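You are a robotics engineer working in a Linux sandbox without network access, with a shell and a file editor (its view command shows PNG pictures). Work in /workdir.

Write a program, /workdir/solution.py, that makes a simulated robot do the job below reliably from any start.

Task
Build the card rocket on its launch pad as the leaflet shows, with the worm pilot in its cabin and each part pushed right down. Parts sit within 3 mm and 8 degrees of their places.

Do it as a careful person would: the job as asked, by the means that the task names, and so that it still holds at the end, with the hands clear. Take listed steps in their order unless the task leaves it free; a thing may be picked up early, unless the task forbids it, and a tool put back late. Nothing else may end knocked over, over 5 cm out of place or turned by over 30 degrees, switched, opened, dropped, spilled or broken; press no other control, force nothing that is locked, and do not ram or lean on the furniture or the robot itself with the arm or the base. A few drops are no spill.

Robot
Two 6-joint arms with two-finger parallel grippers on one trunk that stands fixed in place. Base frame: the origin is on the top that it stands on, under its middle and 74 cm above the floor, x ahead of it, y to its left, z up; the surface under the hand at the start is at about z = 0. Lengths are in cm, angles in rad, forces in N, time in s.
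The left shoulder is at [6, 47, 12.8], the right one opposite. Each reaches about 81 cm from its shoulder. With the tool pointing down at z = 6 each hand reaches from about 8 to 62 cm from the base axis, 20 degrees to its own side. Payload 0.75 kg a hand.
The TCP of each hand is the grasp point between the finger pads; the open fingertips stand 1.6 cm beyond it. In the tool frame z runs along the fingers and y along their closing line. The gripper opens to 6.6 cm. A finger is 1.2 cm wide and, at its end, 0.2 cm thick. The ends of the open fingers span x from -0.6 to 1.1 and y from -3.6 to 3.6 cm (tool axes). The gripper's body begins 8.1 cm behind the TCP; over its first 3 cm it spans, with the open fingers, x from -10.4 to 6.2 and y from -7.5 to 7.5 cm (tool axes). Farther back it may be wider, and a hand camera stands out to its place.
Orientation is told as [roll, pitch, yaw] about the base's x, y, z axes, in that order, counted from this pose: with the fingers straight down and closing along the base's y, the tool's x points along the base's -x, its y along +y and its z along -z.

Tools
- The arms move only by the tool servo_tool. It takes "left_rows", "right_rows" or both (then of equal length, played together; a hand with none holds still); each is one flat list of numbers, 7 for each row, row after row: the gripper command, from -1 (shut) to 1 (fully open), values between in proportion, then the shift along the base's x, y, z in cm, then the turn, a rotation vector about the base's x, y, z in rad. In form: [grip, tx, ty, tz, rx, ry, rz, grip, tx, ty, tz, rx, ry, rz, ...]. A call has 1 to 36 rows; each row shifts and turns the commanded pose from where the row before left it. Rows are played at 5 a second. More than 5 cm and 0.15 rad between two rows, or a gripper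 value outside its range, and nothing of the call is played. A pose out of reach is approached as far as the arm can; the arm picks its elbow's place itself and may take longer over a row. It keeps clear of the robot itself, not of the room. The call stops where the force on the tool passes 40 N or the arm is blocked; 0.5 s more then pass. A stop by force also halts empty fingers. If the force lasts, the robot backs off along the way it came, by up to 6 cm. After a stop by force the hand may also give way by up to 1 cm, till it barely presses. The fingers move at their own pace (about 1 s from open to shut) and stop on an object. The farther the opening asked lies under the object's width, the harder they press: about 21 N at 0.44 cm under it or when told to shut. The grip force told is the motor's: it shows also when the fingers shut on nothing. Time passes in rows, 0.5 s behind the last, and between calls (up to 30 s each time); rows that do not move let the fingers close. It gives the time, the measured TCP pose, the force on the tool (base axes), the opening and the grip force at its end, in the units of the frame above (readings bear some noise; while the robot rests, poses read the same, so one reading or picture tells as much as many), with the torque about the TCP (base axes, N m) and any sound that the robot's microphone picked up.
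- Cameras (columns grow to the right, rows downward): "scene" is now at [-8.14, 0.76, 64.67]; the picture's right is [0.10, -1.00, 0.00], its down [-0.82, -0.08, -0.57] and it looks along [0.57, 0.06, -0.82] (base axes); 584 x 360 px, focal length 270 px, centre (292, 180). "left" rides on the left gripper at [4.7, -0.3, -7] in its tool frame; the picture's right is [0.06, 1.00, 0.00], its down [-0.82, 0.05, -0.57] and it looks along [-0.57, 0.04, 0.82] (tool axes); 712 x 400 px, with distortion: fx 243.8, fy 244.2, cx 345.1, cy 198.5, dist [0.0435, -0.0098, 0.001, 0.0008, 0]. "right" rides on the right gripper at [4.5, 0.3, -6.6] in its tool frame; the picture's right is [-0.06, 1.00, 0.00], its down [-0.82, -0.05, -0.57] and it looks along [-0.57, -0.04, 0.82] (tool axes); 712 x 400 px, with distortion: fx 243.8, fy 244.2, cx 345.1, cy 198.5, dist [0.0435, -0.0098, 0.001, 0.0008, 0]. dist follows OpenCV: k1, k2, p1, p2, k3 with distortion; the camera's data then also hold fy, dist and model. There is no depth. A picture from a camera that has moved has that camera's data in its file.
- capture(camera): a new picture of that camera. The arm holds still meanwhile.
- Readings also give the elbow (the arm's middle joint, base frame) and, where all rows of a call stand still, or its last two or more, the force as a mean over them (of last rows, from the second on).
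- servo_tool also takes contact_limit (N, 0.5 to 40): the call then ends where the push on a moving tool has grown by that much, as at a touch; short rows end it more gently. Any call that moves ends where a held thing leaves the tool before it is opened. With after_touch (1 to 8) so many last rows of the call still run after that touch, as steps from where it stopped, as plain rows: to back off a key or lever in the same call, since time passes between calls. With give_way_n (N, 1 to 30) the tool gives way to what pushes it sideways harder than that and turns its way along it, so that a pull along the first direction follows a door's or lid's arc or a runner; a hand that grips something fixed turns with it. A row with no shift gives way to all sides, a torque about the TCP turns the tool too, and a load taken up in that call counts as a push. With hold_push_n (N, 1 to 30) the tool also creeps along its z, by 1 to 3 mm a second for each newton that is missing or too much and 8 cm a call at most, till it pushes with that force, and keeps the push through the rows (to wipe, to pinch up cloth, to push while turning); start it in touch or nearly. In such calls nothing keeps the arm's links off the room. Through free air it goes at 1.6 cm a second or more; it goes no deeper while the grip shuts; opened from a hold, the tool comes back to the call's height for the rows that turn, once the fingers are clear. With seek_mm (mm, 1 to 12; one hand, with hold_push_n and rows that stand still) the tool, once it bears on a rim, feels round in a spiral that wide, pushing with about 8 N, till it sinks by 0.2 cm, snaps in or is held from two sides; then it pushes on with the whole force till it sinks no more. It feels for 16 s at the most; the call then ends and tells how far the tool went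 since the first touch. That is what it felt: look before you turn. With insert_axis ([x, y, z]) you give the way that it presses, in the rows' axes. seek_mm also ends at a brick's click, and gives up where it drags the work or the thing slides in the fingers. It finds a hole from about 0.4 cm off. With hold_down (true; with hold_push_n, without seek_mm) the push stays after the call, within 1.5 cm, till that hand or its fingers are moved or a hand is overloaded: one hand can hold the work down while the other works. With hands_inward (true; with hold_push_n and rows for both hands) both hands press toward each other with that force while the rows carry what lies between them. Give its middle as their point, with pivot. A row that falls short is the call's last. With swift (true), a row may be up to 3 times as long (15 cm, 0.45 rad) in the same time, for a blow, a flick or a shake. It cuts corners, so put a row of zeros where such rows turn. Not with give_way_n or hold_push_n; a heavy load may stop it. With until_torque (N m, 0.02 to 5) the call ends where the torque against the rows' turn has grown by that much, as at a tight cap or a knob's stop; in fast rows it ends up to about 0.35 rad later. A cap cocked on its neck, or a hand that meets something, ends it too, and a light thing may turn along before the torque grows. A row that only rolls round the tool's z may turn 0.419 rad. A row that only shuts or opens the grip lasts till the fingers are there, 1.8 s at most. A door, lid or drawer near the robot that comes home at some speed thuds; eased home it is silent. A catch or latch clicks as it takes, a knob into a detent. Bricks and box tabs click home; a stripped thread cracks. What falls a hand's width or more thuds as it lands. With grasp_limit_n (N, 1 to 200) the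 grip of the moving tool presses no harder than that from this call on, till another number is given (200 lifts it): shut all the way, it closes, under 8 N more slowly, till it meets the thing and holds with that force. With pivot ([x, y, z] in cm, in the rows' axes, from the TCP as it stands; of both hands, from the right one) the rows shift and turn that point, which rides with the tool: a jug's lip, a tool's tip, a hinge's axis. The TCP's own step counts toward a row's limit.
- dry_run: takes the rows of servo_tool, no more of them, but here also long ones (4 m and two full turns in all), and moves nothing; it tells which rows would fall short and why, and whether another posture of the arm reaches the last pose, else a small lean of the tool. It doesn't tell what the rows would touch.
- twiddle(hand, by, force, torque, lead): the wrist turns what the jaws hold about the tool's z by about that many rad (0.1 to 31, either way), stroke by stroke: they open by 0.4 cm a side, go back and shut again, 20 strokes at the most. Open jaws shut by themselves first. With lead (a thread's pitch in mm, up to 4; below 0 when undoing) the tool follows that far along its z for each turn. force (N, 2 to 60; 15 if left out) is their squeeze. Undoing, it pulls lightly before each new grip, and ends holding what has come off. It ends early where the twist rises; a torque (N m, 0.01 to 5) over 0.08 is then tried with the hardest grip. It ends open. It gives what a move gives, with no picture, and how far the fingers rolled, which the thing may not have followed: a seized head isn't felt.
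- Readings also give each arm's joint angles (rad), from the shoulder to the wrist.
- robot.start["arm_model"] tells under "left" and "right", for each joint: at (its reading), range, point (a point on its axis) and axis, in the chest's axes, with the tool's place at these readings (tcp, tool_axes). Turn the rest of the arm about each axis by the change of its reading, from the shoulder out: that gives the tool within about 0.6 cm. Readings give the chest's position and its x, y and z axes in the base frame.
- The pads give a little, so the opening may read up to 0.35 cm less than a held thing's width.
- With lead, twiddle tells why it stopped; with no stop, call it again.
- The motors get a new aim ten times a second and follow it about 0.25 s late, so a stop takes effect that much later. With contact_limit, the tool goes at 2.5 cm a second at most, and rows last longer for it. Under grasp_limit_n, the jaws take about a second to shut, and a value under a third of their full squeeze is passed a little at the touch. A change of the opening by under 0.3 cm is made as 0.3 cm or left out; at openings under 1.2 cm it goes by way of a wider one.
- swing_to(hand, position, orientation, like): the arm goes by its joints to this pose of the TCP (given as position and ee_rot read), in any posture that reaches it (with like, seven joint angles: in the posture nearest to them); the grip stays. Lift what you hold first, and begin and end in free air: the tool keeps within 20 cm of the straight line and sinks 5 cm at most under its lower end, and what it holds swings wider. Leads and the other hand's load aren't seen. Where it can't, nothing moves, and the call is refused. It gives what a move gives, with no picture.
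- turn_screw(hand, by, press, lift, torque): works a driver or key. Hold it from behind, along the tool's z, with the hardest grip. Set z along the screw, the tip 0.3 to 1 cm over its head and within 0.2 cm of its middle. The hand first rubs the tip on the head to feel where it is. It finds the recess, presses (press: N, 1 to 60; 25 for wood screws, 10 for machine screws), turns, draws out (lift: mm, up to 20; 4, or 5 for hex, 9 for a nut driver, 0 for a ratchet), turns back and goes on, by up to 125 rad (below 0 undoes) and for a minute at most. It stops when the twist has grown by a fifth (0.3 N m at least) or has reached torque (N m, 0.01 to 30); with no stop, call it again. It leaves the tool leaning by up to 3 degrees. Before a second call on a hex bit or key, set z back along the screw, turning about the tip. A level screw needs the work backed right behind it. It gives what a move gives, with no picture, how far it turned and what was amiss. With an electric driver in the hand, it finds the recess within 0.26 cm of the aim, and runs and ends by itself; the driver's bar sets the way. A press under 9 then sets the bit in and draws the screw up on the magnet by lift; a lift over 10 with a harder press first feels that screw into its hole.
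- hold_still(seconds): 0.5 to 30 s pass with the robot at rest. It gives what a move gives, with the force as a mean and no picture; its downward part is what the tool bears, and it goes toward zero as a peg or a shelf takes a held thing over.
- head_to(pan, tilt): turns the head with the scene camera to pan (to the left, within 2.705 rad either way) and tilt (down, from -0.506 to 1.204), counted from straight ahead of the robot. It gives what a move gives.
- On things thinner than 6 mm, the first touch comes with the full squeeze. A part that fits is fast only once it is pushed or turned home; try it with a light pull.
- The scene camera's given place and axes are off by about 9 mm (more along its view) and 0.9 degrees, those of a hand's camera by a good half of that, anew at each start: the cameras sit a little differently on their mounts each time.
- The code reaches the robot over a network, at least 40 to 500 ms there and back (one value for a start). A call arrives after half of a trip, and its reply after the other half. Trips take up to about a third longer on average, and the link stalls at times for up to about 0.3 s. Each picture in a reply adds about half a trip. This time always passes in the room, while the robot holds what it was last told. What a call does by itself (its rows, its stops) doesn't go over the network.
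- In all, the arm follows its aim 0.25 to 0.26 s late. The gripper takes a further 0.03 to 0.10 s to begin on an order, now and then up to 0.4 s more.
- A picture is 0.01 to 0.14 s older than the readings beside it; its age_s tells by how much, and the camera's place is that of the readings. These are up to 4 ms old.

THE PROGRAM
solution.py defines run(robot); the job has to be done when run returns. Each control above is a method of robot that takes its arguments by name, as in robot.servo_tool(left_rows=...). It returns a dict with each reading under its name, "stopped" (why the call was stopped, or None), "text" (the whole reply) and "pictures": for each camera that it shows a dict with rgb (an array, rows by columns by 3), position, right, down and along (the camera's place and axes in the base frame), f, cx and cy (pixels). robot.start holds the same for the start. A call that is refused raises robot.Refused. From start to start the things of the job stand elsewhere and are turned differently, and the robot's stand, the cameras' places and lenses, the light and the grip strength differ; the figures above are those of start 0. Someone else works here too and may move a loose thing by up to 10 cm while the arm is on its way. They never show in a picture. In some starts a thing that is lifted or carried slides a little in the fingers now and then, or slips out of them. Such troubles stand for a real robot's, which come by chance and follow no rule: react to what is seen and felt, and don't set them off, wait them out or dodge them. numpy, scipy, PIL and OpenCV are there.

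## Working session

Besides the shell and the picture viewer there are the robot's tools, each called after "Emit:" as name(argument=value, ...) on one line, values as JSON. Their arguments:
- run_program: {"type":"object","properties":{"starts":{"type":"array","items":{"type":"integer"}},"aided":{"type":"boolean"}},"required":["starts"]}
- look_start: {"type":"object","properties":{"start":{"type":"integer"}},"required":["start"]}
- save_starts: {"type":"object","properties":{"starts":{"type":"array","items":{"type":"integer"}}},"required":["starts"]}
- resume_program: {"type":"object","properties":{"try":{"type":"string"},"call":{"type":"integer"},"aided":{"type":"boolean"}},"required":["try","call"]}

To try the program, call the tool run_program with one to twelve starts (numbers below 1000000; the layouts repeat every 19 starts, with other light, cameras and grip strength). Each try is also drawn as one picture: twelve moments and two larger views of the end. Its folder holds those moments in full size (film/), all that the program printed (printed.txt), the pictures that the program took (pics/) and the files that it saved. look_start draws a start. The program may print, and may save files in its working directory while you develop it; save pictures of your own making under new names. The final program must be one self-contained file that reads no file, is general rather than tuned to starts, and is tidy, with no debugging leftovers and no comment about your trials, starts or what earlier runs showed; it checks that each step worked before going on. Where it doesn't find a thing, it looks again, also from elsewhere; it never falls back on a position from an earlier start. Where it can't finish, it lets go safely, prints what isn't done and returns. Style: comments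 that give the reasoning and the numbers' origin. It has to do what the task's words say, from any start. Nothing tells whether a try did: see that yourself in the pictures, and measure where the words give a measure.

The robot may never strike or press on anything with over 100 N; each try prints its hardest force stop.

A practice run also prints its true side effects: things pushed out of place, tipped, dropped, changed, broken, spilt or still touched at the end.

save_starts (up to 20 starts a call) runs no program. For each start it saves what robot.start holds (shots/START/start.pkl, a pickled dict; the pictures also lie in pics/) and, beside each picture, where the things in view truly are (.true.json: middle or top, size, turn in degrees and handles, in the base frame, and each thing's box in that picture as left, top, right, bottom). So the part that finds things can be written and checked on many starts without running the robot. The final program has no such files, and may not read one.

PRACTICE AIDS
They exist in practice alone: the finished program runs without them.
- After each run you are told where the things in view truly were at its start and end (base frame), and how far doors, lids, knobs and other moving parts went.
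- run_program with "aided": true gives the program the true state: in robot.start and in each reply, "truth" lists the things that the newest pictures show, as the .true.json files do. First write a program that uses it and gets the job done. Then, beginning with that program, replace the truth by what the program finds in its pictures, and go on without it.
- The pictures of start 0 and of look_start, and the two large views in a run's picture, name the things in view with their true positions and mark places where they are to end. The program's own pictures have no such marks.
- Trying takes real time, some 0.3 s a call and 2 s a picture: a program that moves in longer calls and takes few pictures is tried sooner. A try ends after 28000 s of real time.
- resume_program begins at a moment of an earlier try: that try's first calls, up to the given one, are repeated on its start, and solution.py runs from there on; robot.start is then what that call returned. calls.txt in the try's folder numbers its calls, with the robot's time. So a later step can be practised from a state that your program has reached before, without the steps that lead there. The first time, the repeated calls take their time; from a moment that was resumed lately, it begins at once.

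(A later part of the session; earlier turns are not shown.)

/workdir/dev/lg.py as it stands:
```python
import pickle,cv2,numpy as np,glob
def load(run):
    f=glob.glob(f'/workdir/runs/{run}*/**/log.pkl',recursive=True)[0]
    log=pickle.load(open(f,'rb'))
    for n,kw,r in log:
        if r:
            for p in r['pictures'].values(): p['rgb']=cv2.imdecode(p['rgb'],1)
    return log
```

Emit:
run_program(starts=[0,6,16], aided=true)

```text
start 0: the program ran to its end; ended at 208 s after 156 calls; force stops 0; side effects: none; picture: runs/006_start0/film.png
truly, at the start (base frame, cm): launch pad middle [33.6, -0.2, 2.4], turned -89.0 degrees; fin card middle [20.0, 7.6, 3.6], turned -89.0 degrees; fin card middle [20.3, -8.4, 3.6], turned -89.0 degrees; slit tube middle [28.9, 25.3, 4.0], turned 72.0 degrees; cabin deck middle [43.2, -14.8, 2.7], turned -12.0 degrees; worm pilot middle [23.5, -16.3, 3.4], turned -116.0 degrees; cabin tube middle [37.4, 16.4, 4.1], turned 19.0 degrees; nose cone middle [32.4, -21.4, 4.2], turned -157.0 degrees; rocket project board middle [41.1, -0.1, 1.2], turned -89.0 degrees; rocket leaflet middle [57.0, 0.2, 14.2], turned -89.0 degrees
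truly, at the end (base frame, cm): launch pad middle [33.6, -0.2, 2.4], turned -89.0 degrees; fin card middle [20.0, 7.6, 3.6], turned -89.0 degrees; fin card middle [20.3, -8.4, 3.6], turned -89.0 degrees; slit tube middle [28.9, 25.3, 4.0], turned 72.0 degrees; cabin deck middle [43.2, -14.8, 2.7], turned -12.0 degrees; worm pilot middle [23.5, -16.3, 3.4], turned -116.0 degrees; cabin tube middle [37.4, 16.4, 4.1], turned 19.0 degrees; nose cone middle [32.4, -21.4, 4.2], turned -157.0 degrees; rocket project board middle [41.1, -0.1, 1.2], turned -89.0 degrees; rocket leaflet middle [57.0, 0.2, 14.2], turned -89.0 degrees
3, 17.18] [-0.022, 0.035, 0.014] F [5.3, 9.4, 2.2] None []
right cmd [31.71 -4.94 17.01] got [31.66, -4.99, 16.95] [-0.005, 0.024, 0.068] F [1.3, 2.6, 2.3] None []
right cmd [31.71 -4.94 20.01] got [31.65, -5.08, 20.21] [0.001, 0.019, 0.068] F [-5.8, -10.7, -5.3] None []
right cmd [31.75 -7.75 19.05] got [31.95, -7.7, 18.03] [-0.01, -0.194, 0.229] F [5.7, 8.9, 2.7] None []
right cmd [25.29  4.29 13.28] got [25.49, 4.05, 13.34] [0.002, -0.646, 0.126] F [-1.4, -10.8, -1.3] None []
right cmd [29.38 -5.91 15.85] got [29.28, -6.07, 16.24] [0.028, -0.182, 2.014] F [-6.4, -7.3, -2.8] None []
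right cmd [27.95 -3.97 18.81] got [27.93, -4.09, 17.98] [-0.007, -0.325, 0.559] F [-0.7, -3.4, -3.9] None []
right cmd [35.91 -8.93 13.22] got [35.94, -8.88, 13.08] [0.031, -0.665, 1.195] F [3.1, 4.4, 2.6] None []
right cmd [36.51 -8.63 13.22] got [36.44, -8.88, 13.42] [0.024, -0.672, 1.257] F [-6.8, -5.2, -0.7] None []
right cmd [35.31 -9.23 13.22] got [35.5, -9.22, 12.2] [0.029, -0.649, 1.138] F [7.2, 5.4, 0.2] None []
right cmd [35.91 -8.93 11.72] got [35.68, -9.04, 12.07] [0.018, -0.677, 1.204] F [-3.5, -1.9, 1.6] None []
right cmd [35.91 -8.93 14.72] got [35.62, -9.03, 13.25] [0.035, -0.646, 1.191] F [-0.1, -0.1, -5.6] None []
right cmd [25.92 -2.04 18.02] got [25.75, -2.28, 18.47] [0.01, -0.351, 0.786] F [-3.1, -8.3, -3.0] None []
right cmd [30.36 -7.13 14.16] got [30.23, -7.37, 14.54] [0.033, -0.424, 2.012] F [-4.6, -4.1, -1.7] None []
right cmd [25.95 -0.58 16.54] got [25.9, -0.88, 16.65] [0.007, -0.368, 0.537] F [-3.2, -9.1, -3.1] None []
right cmd [25.93  1.97 19.52] got [25.74, 1.58, 19.52] [0.003, -0.403, 0.332] F [-0.9, -4.2, -0.7] None []
right cmd [25.07 -4.21 21.99] got [25.16, -3.83, 21.11] [0.011, -0.264, 1.08] F [4.6, 8.7, 2.1] None []
right cmd [25.67 -3.91 21.99] got [25.69, -3.97, 21.4] [0.014, -0.269, 1.142] F [-2.1, -3.2, -4.7] None []
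right cmd [24.47 -4.51 21.99] got [24.81, -4.4, 21.03] [0.01, -0.258, 1.025] F [4.6, 8.4, 2.6] None []
right cmd [25.07 -4.21 20.49] got [25.1, -4.31, 20.21] [0.009, -0.271, 1.084] F [2.0, 5.9, 2.8] None []
right cmd [25.07 -4.21 23.49] got [25.06, -4.44, 22.77] [0.009, -0.261, 1.084] F [-1.2, -2.2, -3.7] None []
right cmd [24.99 -2.13 14.47] got [24.95, -2.3, 15.11] [0.011, -0.639, 0.548] F [0.1, 0.8, 3.3] None []
right cmd [32.23 -2.87 15.67] got [32.02, -2.96, 15.86] [0.016, -0.199, 1.005] F [-3.6, -6.1, -0.9] None []
right cmd [ 25. -28.  24.] got [25.28, -27.72, 24.01] [0.0, -0.005, 0.005] F [4.3, 4.9, 1.8] None []

start 6: the program ran to its end; ended at 185 s after 156 calls; force stops 0; side effects: none; picture: runs/006_start6/film.png
truly, at the start (base frame, cm): launch pad middle [28.7, -2.5, 2.4], turned -90.0 degrees; fin card middle [15.2, 5.5, 3.6], turned -90.0 degrees; fin card middle [15.2, -10.5, 3.6], turned -90.0 degrees; slit tube middle [22.4, 23.1, 4.0], turned 140.0 degrees; cabin deck middle [36.5, -25.3, 2.7], turned 59.0 degrees; worm pilot middle [22.6, -21.3, 3.4], turned -95.0 degrees; cabin tube middle [37.3, 25.5, 3.2], turned 142.0 degrees; nose cone middle [29.0, -17.2, 4.2], turned -84.0 degrees; rocket leaflet middle [52.1, -2.5, 14.2], turned -90.0 degrees; rocket project board middle [36.2, -2.5, 1.2], turned -90.0 degrees
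truly, at the end (base frame, cm): launch pad middle [28.7, -2.5, 2.4], turned -90.0 degrees; fin card middle [15.2, 5.5, 3.6], turned -90.0 degrees; fin card middle [15.2, -10.5, 3.6], turned -90.0 degrees; slit tube middle [22.4, 23.1, 4.0], turned 140.0 degrees; cabin deck middle [36.5, -25.3, 2.7], turned 59.0 degrees; worm pilot middle [22.6, -21.3, 3.4], turned -95.0 degrees; cabin tube middle [37.3, 25.5, 3.2], turned 142.0 degrees; nose cone middle [29.0, -17.2, 4.2], turned -84.0 degrees; rocket project board middle [36.2, -2.5, 1.2], turned -90.0 degrees; rocket leaflet middle [52.1, -2.5, 14.2], turned -90.0 degrees
.62] [-0.019, 0.037, 0.075] F [7.0, 10.4, 2.7] None []
right cmd [27.11 -7.35 17.01] got [26.92, -7.21, 17.22] [0.0, 0.026, 0.131] F [2.2, 5.0, 3.0] None []
right cmd [27.11 -7.35 20.01] got [26.94, -7.32, 19.64] [-0.007, 0.032, 0.132] F [-4.1, -6.3, -5.4] None []
right cmd [ 27.32 -10.15  19.05] got [27.34, -10.07, 18.25] [-0.007, -0.191, 0.291] F [4.6, 8.8, 2.1] None []
right cmd [20.13  1.48 13.28] got [19.86, 0.97, 13.69] [-0.004, -0.642, 0.188] F [0.4, -9.2, -1.7] None []
right cmd [30.3  -3.78 15.91] got [29.86, -3.97, 16.26] [0.014, 0.028, 1.026] F [-7.1, -11.3, -4.0] None []
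right cmd [24.83 -8.46 15.85] got [24.83, -8.35, 15.01] [0.051, -0.166, 2.079] F [4.5, 8.6, 1.2] None []
right cmd [23.29 -6.61 18.81] got [23.08, -6.85, 18.16] [0.002, -0.321, 0.613] F [0.3, -2.8, -4.5] None []
right cmd [23.89 -6.31 18.81] got [23.47, -6.6, 18.6] [0.002, -0.323, 0.674] F [-1.8, -5.0, -3.0] None []
right cmd [22.69 -6.91 18.81] got [22.62, -6.65, 18.65] [0.005, -0.332, 0.55] F [1.7, 6.3, 0.7] None []
right cmd [23.29 -6.61 17.31] got [23.0, -6.49, 17.74] [0.009, -0.342, 0.611] F [0.6, 3.3, 2.8] None []
right cmd [23.29 -6.61 20.31] got [22.91, -6.75, 19.23] [-0.009, -0.319, 0.618] F [-0.9, -1.2, -4.1] None []
right cmd [ 31.54 -11.07  13.22] got [31.26, -11.03, 13.6] [0.021, -0.672, 1.271] F [1.4, 3.1, 2.8] None []
right cmd [21.15 -4.81 18.02] got [20.94, -5.29, 18.55] [0.01, -0.344, 0.847] F [-1.3, -7.5, -3.6] None []
right cmd [25.89 -9.62 14.16] got [25.35, -9.88, 14.49] [0.033, -0.419, 2.078] F [-5.8, -6.0, -2.7] None []
right cmd [24.57  3.14 15.5 ] got [24.34, 2.6, 15.64] [-0.001, -0.414, 0.134] F [-0.3, -9.8, -1.9] None []
right cmd [21.09 -3.35 16.54] got [20.9, -3.34, 15.69] [-0.014, -0.342, 0.608] F [2.7, 10.9, 1.6] None []
right cmd [21.69 -3.05 16.54] got [21.36, -3.34, 15.66] [-0.014, -0.335, 0.662] F [0.3, 1.7, -2.2] None []
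right cmd [20.49 -3.65 16.54] got [20.53, -3.66, 15.71] [-0.009, -0.341, 0.543] F [2.5, 7.0, -0.1] None []
right cmd [21.09 -3.35 15.04] got [20.87, -3.31, 14.98] [0.003, -0.351, 0.602] F [1.3, 5.5, 1.2] None []
right cmd [21.09 -3.35 18.04] got [20.84, -3.47, 16.6] [-0.014, -0.331, 0.609] F [-0.9, 0.5, -5.1] None []
right cmd [20.91 -0.81 19.52] got [20.74, -1.0, 19.78] [0.007, -0.402, 0.394] F [-0.8, -9.8, -3.6] None []
right cmd [20.44 -7.02 21.99] got [20.17, -6.6, 21.34] [0.014, -0.262, 1.145] F [2.3, 8.6, 1.7] None []
right cmd [ 25. -28.  24.] got [24.95, -27.64, 24.26] [0.002, 0.005, 0.002] F [3.8, 5.4, 3.1] None []

start 16: the program ran to its end; ended at 170 s after 156 calls; force stops 0; side effects: none; picture: runs/006_start16/film.png
truly, at the start (base frame, cm): launch pad middle [27.7, -6.2, 2.4], turned 138.0 degrees; fin card middle [13.8, 2.5, 3.6], turned -88.0 degrees; fin card middle [14.4, -13.5, 3.6], turned -88.0 degrees; slit tube middle [30.9, 12.1, 4.5], turned 167.0 degrees; cabin deck middle [36.0, -26.3, 2.7], turned -125.0 degrees; worm pilot middle [18.4, -24.5, 3.4], turned 172.0 degrees; cabin tube middle [27.4, 24.2, 3.2], turned -50.0 degrees; nose cone middle [27.4, -24.5, 4.2], turned 4.0 degrees; rocket leaflet middle [50.9, -4.2, 14.2], turned -88.0 degrees; rocket project board middle [35.1, -4.8, 1.2], turned -88.0 degrees
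truly, at the end (base frame, cm): launch pad middle [27.7, -6.2, 2.4], turned 138.0 degrees; fin card middle [13.8, 2.5, 3.6], turned -88.0 degrees; fin card middle [14.4, -13.5, 3.6], turned -88.0 degrees; slit tube middle [30.9, 12.1, 4.5], turned 167.0 degrees; cabin deck middle [36.0, -26.3, 2.7], turned -125.0 degrees; worm pilot middle [18.4, -24.5, 3.4], turned 172.0 degrees; cabin tube middle [27.4, 24.2, 3.2], turned -50.0 degrees; nose cone middle [27.4, -24.5, 4.2], turned 4.0 degrees; rocket project board middle [35.1, -4.8, 1.2], turned -88.0 degrees; rocket leaflet middle [50.9, -4.2, 14.2], turned -88.0 degrees
 [5.6, 8.5, 0.6] None []
right cmd [ 23.73 -12.09  14.35] got [23.53, -12.22, 14.75] [0.017, -0.19, 2.061] F [0.4, 1.2, 5.4] None []
right cmd [ 23.73 -12.09  17.35] got [23.49, -12.31, 16.65] [0.042, -0.176, 2.061] F [-2.2, -4.2, -3.7] None []
right cmd [ 22.22 -10.22  18.81] got [22.08, -10.6, 18.13] [-0.007, -0.326, 0.599] F [0.1, -4.4, -4.6] None []
right cmd [ 30.39 -14.82  13.22] got [30.16, -14.97, 13.74] [0.015, -0.676, 1.252] F [1.0, 0.4, 4.5] None []
right cmd [20.11 -8.38 18.02] got [19.96, -8.96, 17.93] [0.007, -0.344, 0.836] F [-2.1, -8.5, -3.0] None []
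right cmd [ 24.76 -13.27  14.16] got [24.35, -13.58, 14.16] [0.025, -0.421, 2.061] F [-5.8, -4.9, -2.7] None []
right cmd [22.   -0.27 17.68] got [21.89, -0.64, 17.46] [-0.002, -0.005, 0.448] F [-1.5, -10.3, -4.0] None []
right cmd [22.6   0.03 17.68] got [22.25, -0.24, 17.48] [0.002, -0.009, 0.503] F [-4.9, -12.8, -4.5] None []
right cmd [21.4  -0.57 17.68] got [21.32, -0.61, 16.03] [-0.019, 0.011, 0.391] F [4.8, 14.7, 2.9] None []
right cmd [22.   -0.27 16.18] got [21.69, -0.35, 15.51] [-0.005, -0.002, 0.449] F [0.5, 2.7, 0.6] None []
right cmd [22.   -0.27 19.18] got [21.71, -0.41, 18.41] [-0.005, 0.0, 0.45] F [-4.0, -10.0, -5.8] None []
right cmd [23.67 -0.49 15.5 ] got [23.38, -0.52, 13.89] [-0.035, -0.405, 0.127] F [3.7, 12.8, 1.2] None []
right cmd [20.07 -6.92 16.54] got [19.58, -6.83, 15.55] [-0.016, -0.345, 0.587] F [0.5, 9.3, 2.2] None []
right cmd [19.94 -4.37 19.52] got [19.61, -4.84, 19.46] [0.0, -0.398, 0.379] F [-0.8, -9.8, -3.5] None []
right cmd [ 19.36 -10.58  21.99] got [19.33, -10.37, 21.31] [0.009, -0.263, 1.133] F [3.0, 9.1, 1.9] None []
right cmd [19.18 -8.51 14.47] got [19.07, -8.72, 15.03] [0.009, -0.632, 0.593] F [-0.4, 1.3, 5.0] None []
right cmd [19.78 -8.21 14.47] got [19.57, -8.35, 14.76] [0.009, -0.637, 0.655] F [-0.1, 2.8, 3.2] None []
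right cmd [18.58 -8.81 14.47] got [18.39, -9.29, 14.5] [0.004, -0.632, 0.541] F [1.1, -6.3, -1.7] None []
right cmd [19.18 -8.51 12.97] got [18.76, -8.5, 13.47] [0.012, -0.633, 0.592] F [-0.8, 0.8, 3.5] None []
right cmd [19.18 -8.51 15.97] got [18.86, -8.72, 14.81] [-0.026, -0.607, 0.619] F [0.8, -0.7, -6.0] None []
right cmd [26.45 -8.93 15.67] got [26.01, -9.27, 15.71] [0.009, -0.195, 1.051] F [-3.6, -7.5, -3.6] None []
right cmd [26.53 -8.06 22.48] got [26.29, -8.38, 22.36] [0.019, -0.021, 1.434] F [-4.7, -9.8, -5.3] None []
right cmd [ 25. -28.  24.] got [24.97, -27.78, 23.98] [-0.005, 0.007, 0.007] F [6.2, 5.3, 2.9] None []
```

```bash
cd /workdir; python3 -c "
import cv2,numpy as np,glob
def g(n,x0,y0,x1,y1,k=5,run='004_start0'):
    im=cv2.imread(glob.glob(f'runs/{run}/pics/{n:03d}_*.png')[0])
    return cv2.resize(im[y0:y1,x0:x1],None,fx=k,fy=k,interpolation=cv2.INTER_CUBIC)[::-1,::-1]
a=[g(29,330,25,430,145),g(25,310,10,410,130),g(14,240,0,340,120)]
cv2.imwrite('v/a.png',np.hstack(a))
"

```

```text
(no output)
```

View /workdir/v/a.png

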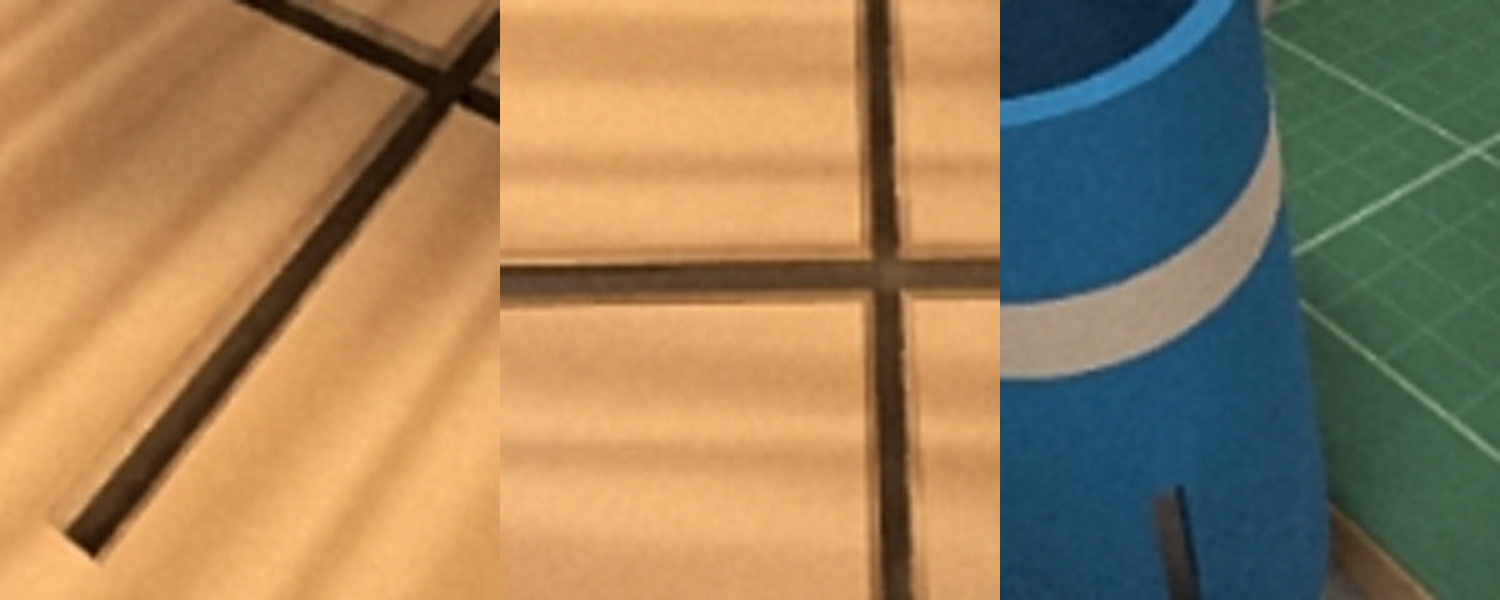

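```bash
cd /workdir; cat > dev/p1_geo.py <<'EOF'
import itertools
import math

import cv2
import numpy as np
from scipy.spatial.transform import Rotation

# ---------------------------------------------------------------- geometry

X, Y, Z = np.eye(3)


def unit(v):
    v = np.asarray(v, float)
    return v / np.maximum(np.linalg.norm(v, axis=-1, keepdims=True), 1e-12)


def length(v):
    return float(np.linalg.norm(v))


def wrap(angle, period=2 * math.pi):
    return (angle + period / 2) % period - period / 2


def turn(rotvec):
    return cv2.Rodrigues(np.asarray(rotvec, float))[0]


def rotvec_of(R):
    return Rotation.from_matrix(R).as_rotvec()


def pose(R=None, at=None):
    T = np.eye(4)
    if R is not None:
        T[:3, :3] = R
    if at is not None:
        T[:3, 3] = at
    return T


def inverse(T):
    return pose(T[:3, :3].T, -T[:3, :3].T @ T[:3, 3])


def apply(T, points):
    return np.asarray(points, float) @ T[:3, :3].T + T[:3, 3]


def nudge(x):
    """The pose of a shift x[:3] and a turn x[3:]."""
    return pose(turn(x[3:6]), x[:3])


def shifted(T, shift):
    return pose(at=shift) @ T


def turned(T, rotvec, about=None):
    """T turned about base axes through a point (its own origin if none is given)."""
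    about = T[:3, 3] if about is None else about
    R = turn(rotvec)
    return pose(R, about - R @ about) @ T


def gap(A, B):
    """The shift and the turn, in base axes, that take pose A to pose B."""
    return np.r_[B[:3, 3] - A[:3, 3], rotvec_of(B[:3, :3] @ A[:3, :3].T)]


def swing(a, b):
    """The shortest turn that takes direction a to direction b."""
    axis = np.cross(a, b)
    return unit(axis) * math.atan2(length(axis), a @ b)


def heading(v):
    return math.atan2(v[1], v[0])


def level(angle):
    return np.array([math.cos(angle), math.sin(angle), 0.0])


def tilt_of(T):
    return math.acos(np.clip(T[2, 2], -1, 1))


EOF
cat > dev/p2_shape.py <<'EOF'
# ---------------------------------------------------------------- shapes

NONE, WOOD, SLOT, RED, ORANGE, BLUE, WHITE, GREY, GREEN, FINGER = range(10)


class Shape:
    """A painted mesh of convex faces (corners anticlockwise from outside).

    Marks are lines on its surface that the mesh does not hold (slits, windows, eyes):
    (points, paint on the left, paint on the right), as seen from outside.
    """

    def __init__(self, faces, marks=()):
        triangles, owner, normals, shared = [], [], [], {}
        for i, (corners, _) in enumerate(faces):
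            c = np.array(corners, float)
            c = c[np.linalg.norm(c - np.roll(c, 1, 0), axis=1) > 1e-6]
            normals.append(unit(np.cross(c, np.roll(c, -1, 0)).sum(0)))
            triangles += [c[[0, k, k + 1]] for k in range(1, len(c) - 1)]
            owner += [i] * (len(c) - 2)
            for a, b in zip(c.round(4), np.roll(c, -1, 0).round(4)):
                shared.setdefault(tuple(sorted([tuple(a), tuple(b)])), []).append(i)
        self.triangles = np.array(triangles)
        self.normals = np.array(normals)
        paints = np.array([paint for _, paint in faces])
        self.triangle_paints = paints[owner]
        pairs = {ends: f for ends, f in shared.items() if len(f) == 2}
        self.edges = np.array(list(pairs))
        self.sides = a, b = np.array(list(pairs.values())).T
        # Faces that meet at over 30 degrees are shaded differently enough to show a line.
        bent = (self.normals[a] * self.normals[b]).sum(1) < math.cos(math.radians(30))
        self.sharp = bent | (paints[a] != paints[b])
        self.marks = np.array([line[k:k + 2] for line, *_ in marks
                               for k in range(len(line) - 1)]).reshape(-1, 2, 3)
        self.mark_paints = np.array([paints for line, *paints in marks
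                                     for _ in line[1:]], int).reshape(-1, 2)
        self.points = np.unique(self.triangles.reshape(-1, 3).round(4), axis=0)

    def lines(self, eye):
        """The edges that can show from a point, and the paints beside them (-1: not known)."""
        to_eye = eye - self.edges[:, 0]
        a, b = ((self.normals[side] * to_eye).sum(1) > 0 for side in self.sides)
        edges = self.edges[(a != b) | (self.sharp & a)]
        return (np.concatenate([edges, self.marks]),
                np.concatenate([np.full((len(edges), 2), -1), self.mark_paints]))


def lathe(profile, paint, count=40):
    """Faces of a body turned about z. The profile runs anticlockwise in (radius, height)."""
    ring = [level(a) for a in np.linspace(0, 2 * math.pi, count + 1)]
    paints = paint if isinstance(paint, list) else [paint] * len(profile)
    return [([r0 * p + z0 * Z, r0 * q + z0 * Z, r1 * q + z1 * Z, r1 * p + z1 * Z], colour)
            for (r0, z0), (r1, z1), colour in zip(profile, profile[1:], paints)
            for p, q in zip(ring, ring[1:])]


def plate(pieces, thickness, paint):
    """Faces of a plate in the x-z plane, made of convex pieces that run anticlockwise."""
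    sides = [(a, b) for piece in pieces for a, b in zip(piece, piece[1:] + piece[:1])]
    h = thickness / 2
    faces = [[(x, -h, z) for x, z in piece] for piece in pieces]
    faces += [[(x, h, z) for x, z in piece[::-1]] for piece in pieces]
    faces += [[(a[0], -h, a[1]), (a[0], h, a[1]), (b[0], h, b[1]), (b[0], -h, b[1])]
              for a, b in sides if (b, a) not in sides]
    return [(face, paint) for face in faces]


def block(half_x, thickness, low, high, paint):
    return plate([[(-half_x, low), (half_x, low), (half_x, high), (-half_x, high)]],
                 thickness, paint)


def quartered(line, left, right):
    """A mark and its three copies at right angles round z."""
    return [(np.array(line, float) @ turn(k * math.pi / 2 * Z).T, left, right) for k in range(4)]


def on_tube(outline, radius):
    """Points (across, height) carried along x onto a tube's wall."""
    return [(math.sqrt(radius ** 2 - y ** 2), y, z) for y, z in outline]


EOF
cat > dev/p4_view.py <<'EOF'
# ---------------------------------------------------------------- pictures

class View:
    """One picture with its lens, the camera's pose as read, and each paint's likeness."""

    def __init__(self, picture, white=None):
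        self.rgb = np.asarray(picture["rgb"], np.float32)
        self.focal = np.array([picture["f"], picture.get("fy", picture["f"])], float)
        self.centre = np.array([picture["cx"], picture["cy"]], float) - CENTRE_SHIFT
        self.dist = np.array(picture.get("dist", np.zeros(5)), float)
        axes = np.column_stack([picture[k] for k in ("right", "down", "along")])
        self.read = pose(Rotation.from_matrix(axes).as_matrix(), picture["position"])
        self.size = np.array(self.rgb.shape[1::-1])
        self.white = self.find_white() if white is None else white
        self.likeness = paint_likeness(cv2.GaussianBlur(self.rgb, (0, 0), 0.7) / self.white)

    def find_white(self):
        """The camera's colour cast, from the table, wall and paper, which are bright and grey."""
        pixels = self.rgb[::3, ::3].reshape(-1, 3)
        top = pixels.max(1)
        pale = (top > 90) & (top < 245) & (pixels.min(1) > 0.65 * top)
        pale &= pixels[:, 0] > 0.9 * pixels[:, 1]
        if pale.sum() < 100:
            return np.ones(3, np.float32)
        return np.median(pixels[pale] / pixels[pale, 1:2], axis=0)

    def project(self, points):
        depth = np.maximum(points[..., 2], 1e-3)
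        x, y = points[..., 0] / depth, points[..., 1] / depth
        k1, k2, p1, p2, k3 = self.dist
        r2 = np.minimum(x * x + y * y, 3.5)     # the lens formula folds back beyond the corners
        gain = 1 + r2 * (k1 + r2 * (k2 + r2 * k3))
        return np.stack([x * gain + 2 * p1 * x * y + p2 * (r2 + 2 * x * x),
                         y * gain + 2 * p2 * x * y + p1 * (r2 + 2 * y * y)],
                        -1) * self.focal + self.centre

    def rays(self, pixels):
        flat = ((np.asarray(pixels, float) - self.centre) / self.focal).reshape(-1, 1, 2)
        flat = cv2.undistortPoints(flat, np.eye(3), self.dist).reshape(-1, 2)
        return np.column_stack([flat, np.ones(len(flat))])

    def holds(self, pixels, margin=3):
        return ((pixels > margin) & (pixels < self.size - 1 - margin)).all(-1)

    def colours(self, pixels):
        return cv2.remap(self.rgb, pixels.astype(np.float32), None, cv2.INTER_CUBIC,
                         borderMode=cv2.BORDER_REPLICATE)

    def like(self, paints, pixels):
        column, row = np.moveaxis(np.clip(np.rint(pixels), 0, self.size - 1).astype(int), -1, 0)
        return self.likeness[paints, row, column]


def cast(bodies, rays):
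    """Depth and paint of the first face on each ray. Bodies: (shape, pose in the camera)."""
    depth, paint = np.full(len(rays), np.inf), np.full(len(rays), NONE)
    for shape, T in bodies:
        a, b, c = np.moveaxis(apply(T, shape.triangles), 1, 0)
        ab = np.cross(a, b)
        volume = (ab * c).sum(1)
        front = np.flatnonzero(volume < 0)
        a, b, c = a[front], b[front], c[front]
        u, v, w = rays @ ab[front].T, rays @ np.cross(b, c).T, rays @ np.cross(c, a).T
        ray, face = np.nonzero((u < 0) & (v < 0) & (w < 0))
        hit = volume[front[face]] / (u[ray, face] + v[ray, face] + w[ray, face])
        order = np.argsort(-hit)
        order = order[hit[order] < depth[ray[order]]]
        depth[ray[order]] = hit[order]
        paint[ray[order]] = shape.triangle_paints[front[face[order]]]
    return depth, paint


class Outline:
    """Points along the edges of one body that a view should show, with the paints beside them."""

    def __init__(self, view, shape, T, bodies, spacing=3.0):
        lines, paints = shape.lines(inverse(T)[:3, 3])
        ends = apply(T, lines)
        pixels = np.minimum(np.linalg.norm(np.diff(view.project(ends), axis=1)[:, 0], axis=1), 600)
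        total = np.r_[0, np.cumsum(pixels + 1e-6)]
        steps = np.arange(spacing / 2, total[-1], spacing)
        line = np.searchsorted(total, steps) - 1
        share = ((steps - total[line]) / (pixels[line] + 1e-6))[:, None]
        points = lines[line, 0] * (1 - share) + lines[line, 1] * share
        seen = apply(T, points)
        at = view.project(seen)
        along = unit(view.project(seen + 0.01 * unit(ends[line, 1] - ends[line, 0])) - at)
        across = np.column_stack([-along[:, 1], along[:, 0]])
        paints = paints[line]
        keep = np.flatnonzero(view.holds(at) & (seen[:, 2] > 1))
        if len(keep):
            rays = [seen[keep] / seen[keep, 2:]] + [
                view.rays(at[keep] + step * across[keep]) for step in (-1.8, 1.8)]
            depth, paint = cast(bodies, np.concatenate(rays))
            beside = paint.reshape(3, -1)[1:].T
            paints[keep] = np.where(paints[keep] < 0, beside, paints[keep])
            shown = depth[:len(keep)] > seen[keep, 2] - 0.08
            if FINGER not in shape.triangle_paints:
                shown &= (beside != FINGER).all(1)
            keep = keep[shown & (paints[keep] != NONE).any(1)]
        self.view, self.points, self.at = view, points[keep], at[keep]
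        self.along, self.across, self.paints = along[keep], across[keep], paints[keep]
        self.crease = self.paints[:, 0] == self.paints[:, 1]

    def strength(self, offsets):
        """How sharp and how well coloured an edge lies at offsets across each point.

        The offsets are half a pixel apart; the outermost four on each side get no answer.
        """
        spots = self.at[:, None] + offsets[:, None] * self.across[:, None]
        colours = sum(self.view.colours(spots + step * self.along[:, None])
                      for step in (-1.2, 0, 1.2)) / 3
        slope = np.linalg.norm(colours[:, 6:-2] - colours[:, 2:-6]
                               + colours[:, 5:-3] - colours[:, 3:-5], axis=2) / 3
        suits = 1.0
        for own, other, spot in ((0, 1, spots[:, :-8]), (1, 0, spots[:, 8:])):
            own, other = self.paints[:, own, None], self.paints[:, other, None]
            suits = suits * np.where(own == NONE, 1 - OWN_COLOUR[other] * self.view.like(other, spot),
                                     self.view.like(own, spot))
        return slope, suits

    def match(self, reach):
        """Find each point's edge within reach (pixels): its offset and a weight from 0 to 1."""
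        self.offset, self.weight = np.zeros((2, len(self.at)))
        if not len(self.at):
            return
        offsets = np.arange(-reach - 2.5, reach + 2.6, 0.5)
        slope, suits = self.strength(offsets)
        before, here, after = slope[:, :-2], slope[:, 1:-1], slope[:, 2:]
        offsets = offsets[5:-5]
        # Picture grain makes slopes of about 2 grey levels a pixel, true edges of 5 to 50.
        merit = ((here >= before) & (here > after)) * suits[:, 1:-1] * here ** 2 / (here ** 2 + 25)
        best = (np.arange(len(merit)),
                (merit * here ** 0.3 / (1 + (1.5 * offsets / reach) ** 2)).argmax(1))
        bend = np.minimum(before[best] - 2 * here[best] + after[best], -1e-6)
        self.offset = offsets[best[1]] + np.clip(0.25 * (before - after)[best] / bend, -0.25, 0.25)
        self.weight = merit[best] * np.where(self.crease, 0.5 * (reach <= 3), 1.0)

    def errors(self, T):
        moved = self.view.project(apply(T, self.points)) - self.at
        return (moved * self.across).sum(1) - self.offset


class Fit:
    """Least-squares fit of parameters so that the bodies' edges fall on those in the pictures.

    layout(x) lists (view, bodies to fit, bodies that only hide things); `spread` holds each
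    parameter's standard deviation round zero before the pictures are heard.
    """

    def __init__(self, layout, spread, reaches=(8, 5, 3, 2, 2), start=None, spacing=3.0):
        spread = np.asarray(spread, float)
        self.x = np.zeros(len(spread)) if start is None else np.array(start, float)
        for reach in reaches:
            self.outlines = [Outline(view, shape, T, fitted + hiding, spacing)
                             for view, fitted, hiding in layout(self.x) for shape, T in fitted]
            for outline in self.outlines:
                outline.match(reach)
            weight = np.concatenate([outline.weight for outline in self.outlines])
            error = self.errors(layout, self.x)
            slopes = np.column_stack([self.errors(layout, self.x + step) - error
                                      for step in 1e-3 * np.diag(spread)]) / 1e-3
            step = np.zeros(len(spread))
            for tolerance in np.geomspace(reach, max(reach / 4, 0.5), 6):
                # Neighbouring points err together, so each counts as if it were a pixel out.
                w = weight / (1 + ((error + slopes @ step) / tolerance) ** 2) ** 2
                w = w / max(1, reach / 3) ** 2
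                normal = slopes.T @ (w[:, None] * slopes) + np.eye(len(spread))
                step = -np.linalg.solve(normal, slopes.T @ (w * error) + self.x / spread)
            self.x = self.x + step * spread
        self.doubt = np.sqrt(np.diag(np.linalg.inv(normal))) * spread
        self.residual = error = self.errors(layout, self.x)
        # The share of each body's outline that was found where the fit puts it.
        self.found, self.counts = [], []
        for outline in self.outlines:
            own, error = np.split(error, [len(outline.at)])
            good = (outline.weight > 0.2) & (np.abs(own) < 1.0)
            self.counts.append(int((~outline.crease).sum()))
            self.found.append(float(good[~outline.crease].sum()) / max(self.counts[-1], 1))

    def errors(self, layout, x):
        poses = [T for _, fitted, _ in layout(x) for _, T in fitted]
        return np.concatenate([o.errors(T) for o, T in zip(self.outlines, poses)])


def best_shift(view, shape, T, hiding, reach):
    """Slide a body's outline over the picture: the best shift (pixels) and its merit, 0 to 1."""
    outline = Outline(view, shape, T, [(shape, T)] + hiding, spacing=5.0)
    use = ~outline.crease
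    if use.sum() < 8:
        return np.zeros(2), 0.0
    at, across, paints = outline.at[use], outline.across[use], outline.paints[use]
    stride = 1 + reach // 16
    steps = np.arange(-reach, reach + 1, stride)
    shifts = np.stack(np.meshgrid(steps, steps), -1).reshape(-1, 2)
    sides = [at[:, None] + shifts + k * (1.5 + stride / 2) * across[:, None] for k in (-1, 1)]
    contrast = ((view.colours(sides[0]) - view.colours(sides[1])) ** 2).sum(2)
    merit = contrast / (contrast + 15 ** 2)
    for k in (0, 1):
        own, other = paints[:, k, None], paints[:, 1 - k, None]
        merit = merit * np.where(own == NONE, 1 - OWN_COLOUR[other] * view.like(other, sides[k]),
                                 view.like(own, sides[k]))
    merit = merit.mean(0)
    return shifts[merit.argmax()], float(merit.max())


def slid(view, T, shift, point=(0, 0, 0)):
    """A pose in the camera, swung about the camera so that a point of it moves by some pixels."""
    seen = apply(T, point)
    return pose(turn(swing(unit(seen), unit(view.rays(view.project(seen) + shift)[0])))) @ T


EOF
cat > dev/p3_parts.py <<'EOF'
CENTRE_SHIFT=0.5
def make_pad(sw=0.18,sl=5.95,sd=0.0):
    slot=[(sw,-sw,sd),(sl,-sw,sd),(sl,sw,sd),(sw,sw,sd)]
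    return Shape(block(7.5,15,-3,0,WOOD),quartered(slot,SLOT,WOOD))
PAD=make_pad()
OWN_COLOUR=np.array([0,.8,.8,.9,.9,.9,.3,.3,.9,.5])
def paint_likeness(rgb):
    def over(v,lo,hi): return np.clip((v-lo)/(hi-lo),0,1)
    r,g,b=np.log(np.moveaxis(rgb,-1,0)+6)
    warm,yellow=r-g,g-b
    L=np.ones((10,)+r.shape,np.float32)
    L[WOOD]=over(warm,0.02,0.1)*over(warm,0.5,0.4)*over(yellow,0.08,0.18)
    L[SLOT]=over(g,4.9,4.3)
    L[RED]=over(warm,0.4,0.65)*over(yellow,0.45,0.25)
    L[ORANGE]=over(warm,0.25,0.42)*over(yellow,0.35,0.6)
    L[BLUE]=over(b-r,0.25,0.55)
    tint=np.hypot(warm,yellow)
    L[WHITE]=over(tint,0.3,0.18)*over(g,3.9,4.3)
    L[GREY]=over(tint,0.3,0.18)*over(g,5.1,4.8)
    L[GREEN]=over(-warm,0.25,0.45)*over(yellow,0.45,0.65)
    L[FINGER]=over(g,4.7,4.3)*over(tint,0.35,0.2)
    return L
EOF
cat > dev/kit.py <<'EOF'
import sys,glob; sys.path.insert(0,'/workdir/dev')
from lg import load
for f in sorted(glob.glob('/workdir/dev/p[0-9]_*.py')): exec(compile(open(f).read(),f,'exec'))
np.set_printoptions(precision=3,suppress=True,linewidth=200)
def draw(view,outlines,k=3,box=None,pad=25,gamma=0.8):
    pts=np.concatenate([o.at for o in outlines])
    if box is None:
        lo=np.maximum(pts.min(0)-pad,0).astype(int); hi=np.minimum(pts.max(0)+pad,view.size).astype(int)
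    else: lo,hi=np.array(box[:2]),np.array(box[2:])
    im=(255*(view.rgb[lo[1]:hi[1],lo[0]:hi[0],::-1]/255)**gamma).astype(np.uint8)
    im=cv2.resize(im,None,fx=k,fy=k,interpolation=cv2.INTER_CUBIC)
    for o in outlines:
        w=getattr(o,'weight',np.ones(len(o.at))); off=getattr(o,'offset',np.zeros(len(o.at)))
        for p,ww,oo,c in zip(o.at,w,off,o.crease):
            q=((p-lo+0.5)*k-0.5)
            col=((255,255,0) if c else (0,255,0)) if ww>0.2*(0.5 if c else 1) and abs(oo)<1 else (255,0,255)
            cv2.circle(im,tuple(np.rint(q*16).astype(int)),16,col,-1,cv2.LINE_AA,4)
    return im[::-1,::-1] if view.size[0]>600 else im
def sheet(ims,name='/workdir/v/a.png',W=1500):
    rows=[];cur=[];w=0
    for im in ims:
        if cur and w+im.shape[1]>W: rows.append(cur);cur=[];w=0
        cur.append(im);w+=im.shape[1]
    rows.append(cur)
    W=max(sum(i.shape[1] for i in r) for r in rows)
    out=[]
    for r in rows:
        h=max(i.shape[0] for i in r); a=np.zeros((h,W,3),np.uint8); x=0
        for i in r: a[:i.shape[0],x:x+i.shape[1]]=i; x+=i.shape[1]
        out.append(a)
    cv2.imwrite(name,np.vstack(out))
R0=np.diag([-1.,1.,-1.])
def tool_of(r,side): return pose(Rotation.from_euler('xyz',r[side+'_ee_rot']).as_matrix()@R0,r[side+'_position'])
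def truth_of(r):
    T={}
    for t in r['truth']: T.setdefault(t['name'],[]).append(t)
    return T
EOF
cat > dev/t1.py <<'EOF'
from kit import *
import time,pickle
out={}
for run in ('006_start0','006_start6','006_start16'):
    log=load(run); t=truth_of(log[0][2])['launch pad'][0]
    W=pose(turn(Z*math.radians(t['yaw'])),t['centre'][:2]+[3.9])
    white={k:View(p).white for k,p in log[0][2]['pictures'].items()}; print(white)
    ims=[];res=[]
    for n,kw,r in log[1:]:
        if n=='servo_tool': last=r
        if n!='capture': continue
        side=kw['camera']; v=View(r['pictures'][side],white[side])
        t0=time.time()
        T=inverse(v.read)@W
        s,m=best_shift(v,PAD,T,[],40); T=slid(v,T,s)
        f=Fit(lambda x:[(v,[(PAD,T@nudge(x))],[])],[2,2,2,.1,.1,.1],(12,8,5,3,2,2))
        T=T@nudge(f.x); C=W@inverse(T)
        res.append(dict(side=side,C=C,read=v.read,r={k:x for k,x in last.items() if k!='pictures'},found=f.found[0],T=T,pic=r['pictures'][side],white=white[side]))
        g=gap(v.read,C)
        if len(res)%8==1: print(side,s,round(m,2),np.round(f.found,2),g[:3],np.degrees(g[3:]),round(time.time()-t0,2)); ims.append(draw(v,f.outlines,2))
    out[run]=dict(res=res,W=W,start={k:x for k,x in log[0][2].items() if k!='pictures'})
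    print(np.sort([r['found'] for r in res])[:10])
sheet(ims[:6])
pickle.dump(out,open('/workdir/v/cal.pkl','wb'))
EOF
cd dev; python3 t1.py
```

```text
{'scene': array([1.074, 1.   , 0.911], dtype=float32), 'right': array([1.077, 1.   , 0.904], dtype=float32), 'left': array([1.101, 1.   , 0.894], dtype=float32)}
left [-7 -1] 0.5 [0.93] [0.764 0.191 0.252] [ 1.939 -0.665 -2.214] 0.05
left [-4  5] 0.59 [0.96] [0.674 0.118 0.201] [ 2.547 -0.525 -2.258] 0.04
left [ 8 -4] 0.57 [0.8] [ 0.003 -0.122 -0.046] [-0.372 -0.521 -2.979] 0.04
left [-4  5] 0.55 [0.9] [0.809 0.229 0.091] [ 1.769 -0.171 -2.591] 0.04
left [-4  2] 0.55 [0.9] [ 0.479 -0.281  0.163] [ 3.122 -0.03  -2.708] 0.04
right [ 5 -1] 0.48 [0.81] [-1.176  0.152  0.617] [ 0.779  0.68  -3.268] 0.03
right [  5 -19] 0.45 [0.56] [1.478 0.299 1.273] [-0.417  1.141 -3.24 ] 0.04
right [  5 -16] 0.45 [0.65] [0.873 0.626 1.641] [-1.393  1.168 -3.269] 0.04
right [-7  2] 0.29 [0.8] [-0.684 -1.361  0.711] [ 0.268  3.526 -2.368] 0.04
right [-1  8] 0.31 [0.93] [-0.352 -0.893  1.497] [-0.672  2.704 -3.071] 0.04
[0.359 0.373 0.408 0.413 0.433 0.464 0.487 0.491 0.527 0.54 ]
{'scene': array([1.081, 1.   , 0.933], dtype=float32), 'right': array([1.068, 1.   , 0.924], dtype=float32), 'left': array([1.11 , 1.   , 0.892], dtype=float32)}
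left [-10  -4] 0.41 [0.88] [ 0.919 -0.314  0.028] [ 2.546 -2.471 -2.304] 0.04
left [-16  -1] 0.47 [0.97] [ 1.097 -0.354 -0.01 ] [ 3.401 -2.903 -1.587] 0.03
left [-22  -1] 0.44 [0.88] [ 0.642 -0.845 -0.246] [ 4.764 -2.922 -0.776] 0.04
left [-13  14] 0.49 [0.9] [ 0.951 -0.278 -0.226] [ 3.273 -2.046 -2.012] 0.04
left [-16 -16] 0.53 [0.95] [ 0.825 -0.227 -0.51 ] [ 3.131 -3.218 -0.661] 0.04
right [-13  -4] 0.38 [0.83] [-1.374  0.754  0.371] [ 1.894  1.326 -0.403] 0.04
right [-19  -4] 0.54 [0.99] [-0.313  0.705  0.496] [ 2.594  0.294 -1.341] 0.04
right [-22  -7] 0.46 [0.86] [-0.511  1.137  0.8  ] [ 1.408 -0.146 -1.344] 0.04
right [-19  -7] 0.56 [0.94] [-0.719  0.961  0.686] [ 1.979  0.349 -1.136] 0.04
right [-19  -1] 0.5 [0.84] [-0.864  0.854  0.485] [ 2.116  0.324 -1.113] 0.04
[0.647 0.731 0.825 0.839 0.841 0.841 0.845 0.848 0.85  0.852]
{'scene': array([1.056, 1.   , 0.924], dtype=float32), 'right': array([1.05 , 1.   , 0.905], dtype=float32), 'left': array([1.086, 1.   , 0.893], dtype=float32)}
left [-13   8] 0.67 [0.87] [0.812 0.237 0.002] [1.501 0.79  0.444] 0.04
left [-7  8] 0.8 [0.9] [ 0.404  0.322 -0.005] [1.241 1.042 0.549] 0.04
left [-1  5] 0.79 [0.88] [0.99  0.095 0.392] [ 1.129  2.574 -0.61 ] 0.05
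left [-1  2] 0.77 [0.95] [0.384 0.058 0.295] [0.442 1.024 0.055] 0.04
left [-10   5] 0.75 [0.96] [1.292 0.529 0.194] [ 1.171  2.745 -0.318] 0.04
right [ 5 -7] 0.83 [0.98] [0.591 0.17  0.287] [-0.733  0.545 -0.515] 0.04
right [ 5 -4] 0.76 [0.88] [0.404 0.401 0.281] [-1.269  0.161 -0.675] 0.04
right [ 5 -4] 0.79 [0.9] [ 0.622 -0.101  0.334] [ 0.132  0.546 -0.337] 0.04
right [ 5 -4] 0.83 [0.89] [ 0.715 -0.071  0.394] [-0.224  0.721 -0.592] 0.04
right [-1 -7] 0.67 [0.82] [ 0.301 -0.096  0.522] [0.753 0.567 0.058] 0.04
[0.789 0.796 0.806 0.815 0.816 0.817 0.819 0.823 0.825 0.828]
```

View /workdir/v/a.png

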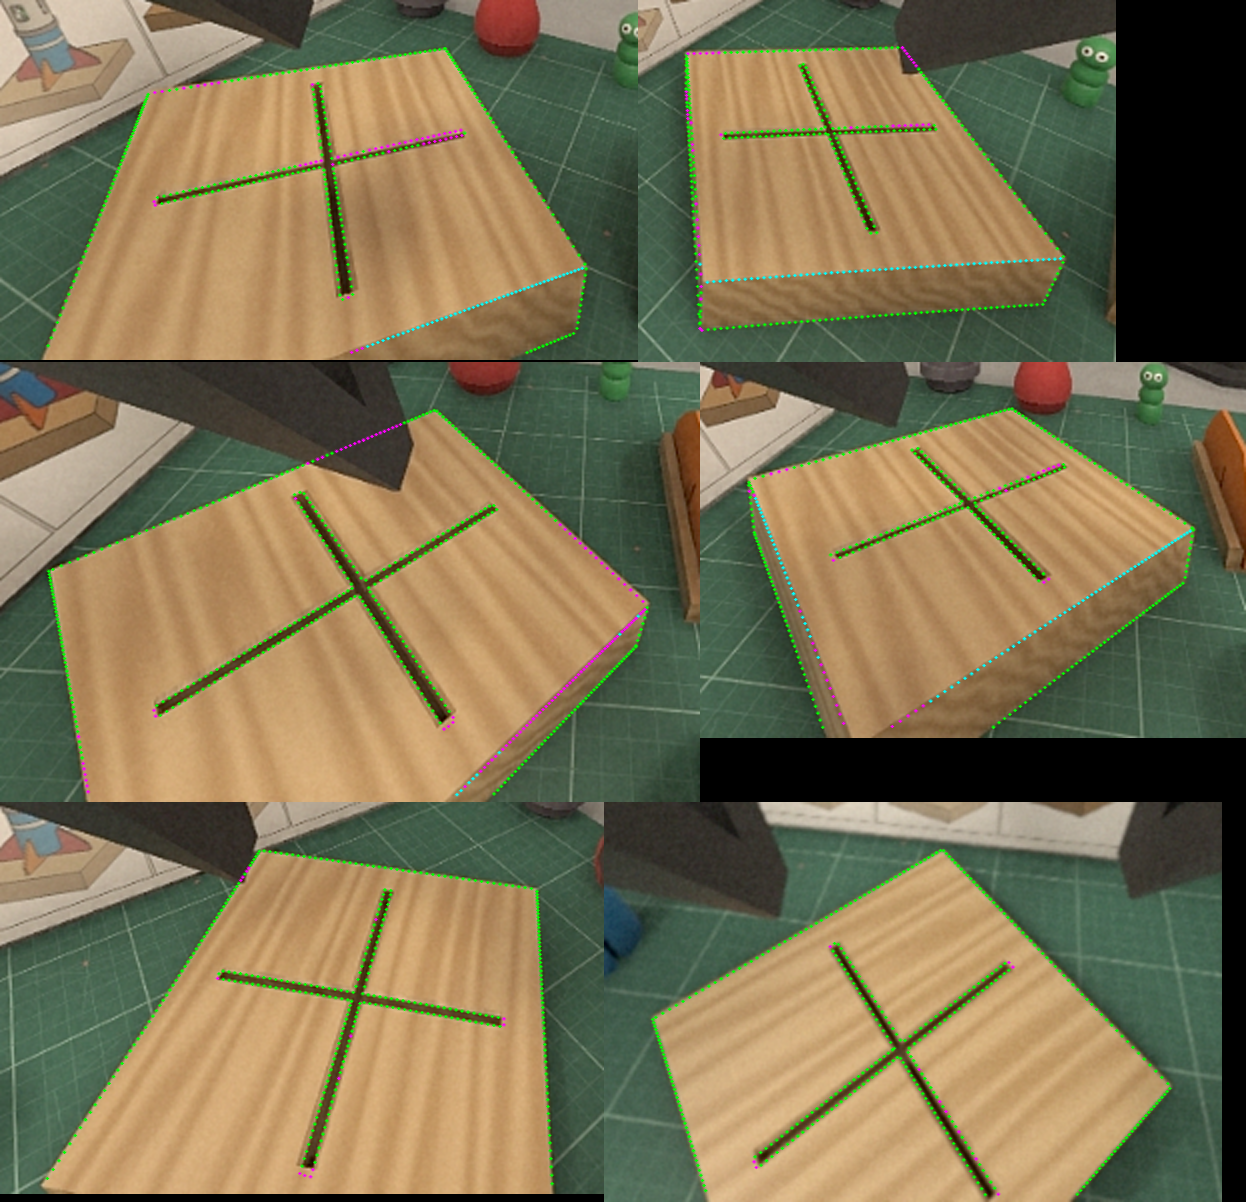

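```bash
cd /workdir/dev; cat > t2.py <<'EOF'
from kit import *
import pickle
from scipy.optimize import least_squares
out=pickle.load(open('/workdir/v/cal.pkl','rb'))
for run,d in out.items():
  for side in ('left','right'):
    res=[r for r in d['res'] if r['side']==side]
    views=[View(r['pic'],r['white']) for r in res]; Ts=[r['T'] for r in res]
    f0,c0,d0=views[0].focal.copy(),views[0].centre.copy(),views[0].dist.copy()
    g=np.zeros(10)
    for it in range(4):
        pad=make_pad(0.18+g[6],5.95+g[7],g[8])
        H=np.zeros((10,10));b=np.zeros(10);rs=[];fo=[]
        for i,v in enumerate(views):
            def setl(g): v.focal=f0*(1+g[0])*np.array([1,1+g[1]]); v.centre=c0+g[2:4]; v.dist=d0+[g[4],g[5],0,0,0]
            setl(g); T=Ts[i]
            f=Fit(lambda x:[(v,[(pad,T@nudge(x))],[])],[2,2,2,.1,.1,.1],(3,2)); T=Ts[i]=T@nudge(f.x); o=f.outlines[0]; fo.append(f.found[0])
            P=o.points.copy(); slot=(o.paints==SLOT).any(1)
            def err(y):
                setl(g+y[6:]); Q=P.copy(); a=np.abs(P[:,:2])
                Q[:,:2]+=slot[:,None]*np.sign(P[:,:2])*(y[12]*(a<0.18+g[6]+1e-3)+y[13]*(a>5.95+g[7]-1e-3)); Q[:,2]+=slot*y[14]
                o.points=Q; return o.errors(T@nudge(y))-y[15]*((o.paints[:,0]!=NONE)*1.-(o.paints[:,1]!=NONE))-g[9]*((o.paints[:,0]!=NONE)*1.-(o.paints[:,1]!=NONE))
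            e=err(np.zeros(16)); J=np.column_stack([(err(np.eye(16)[k]*1e-4)-e)/1e-4 for k in range(16)]); setl(g)
            w=o.weight/(1+(e/0.7)**2)**2
            N=J.T@(w[:,None]*J); r_=J.T@(w*e); K=N[6:,:6]@np.linalg.inv(N[:6,:6])
            H+=N[6:,6:]-K@N[:6,6:]; b+=r_[6:]-K@r_[:6]; rs.append(np.median(np.abs(e[o.weight>.3])))
        if it==0: first=np.median(rs)
        g=g-np.linalg.solve(H,b)
    print(run,side,f0,c0,d0[:2],'\n    df,dasp,dcx,dcy,dk1,dk2,sw,sl,sd,bias',g,'res',round(first,3),round(np.median(rs),3),'found',np.round(np.median(fo),2))
EOF
python3 t2.py
```

```text
Traceback (most recent call last):
  File "/workdir/dev/t2.py", line 28, in <module>
    g=g-np.linalg.solve(H,b)
        ~~~~~~~~~~~~~~~^^^^^
numpy.linalg.LinAlgError: Singular matrix
```

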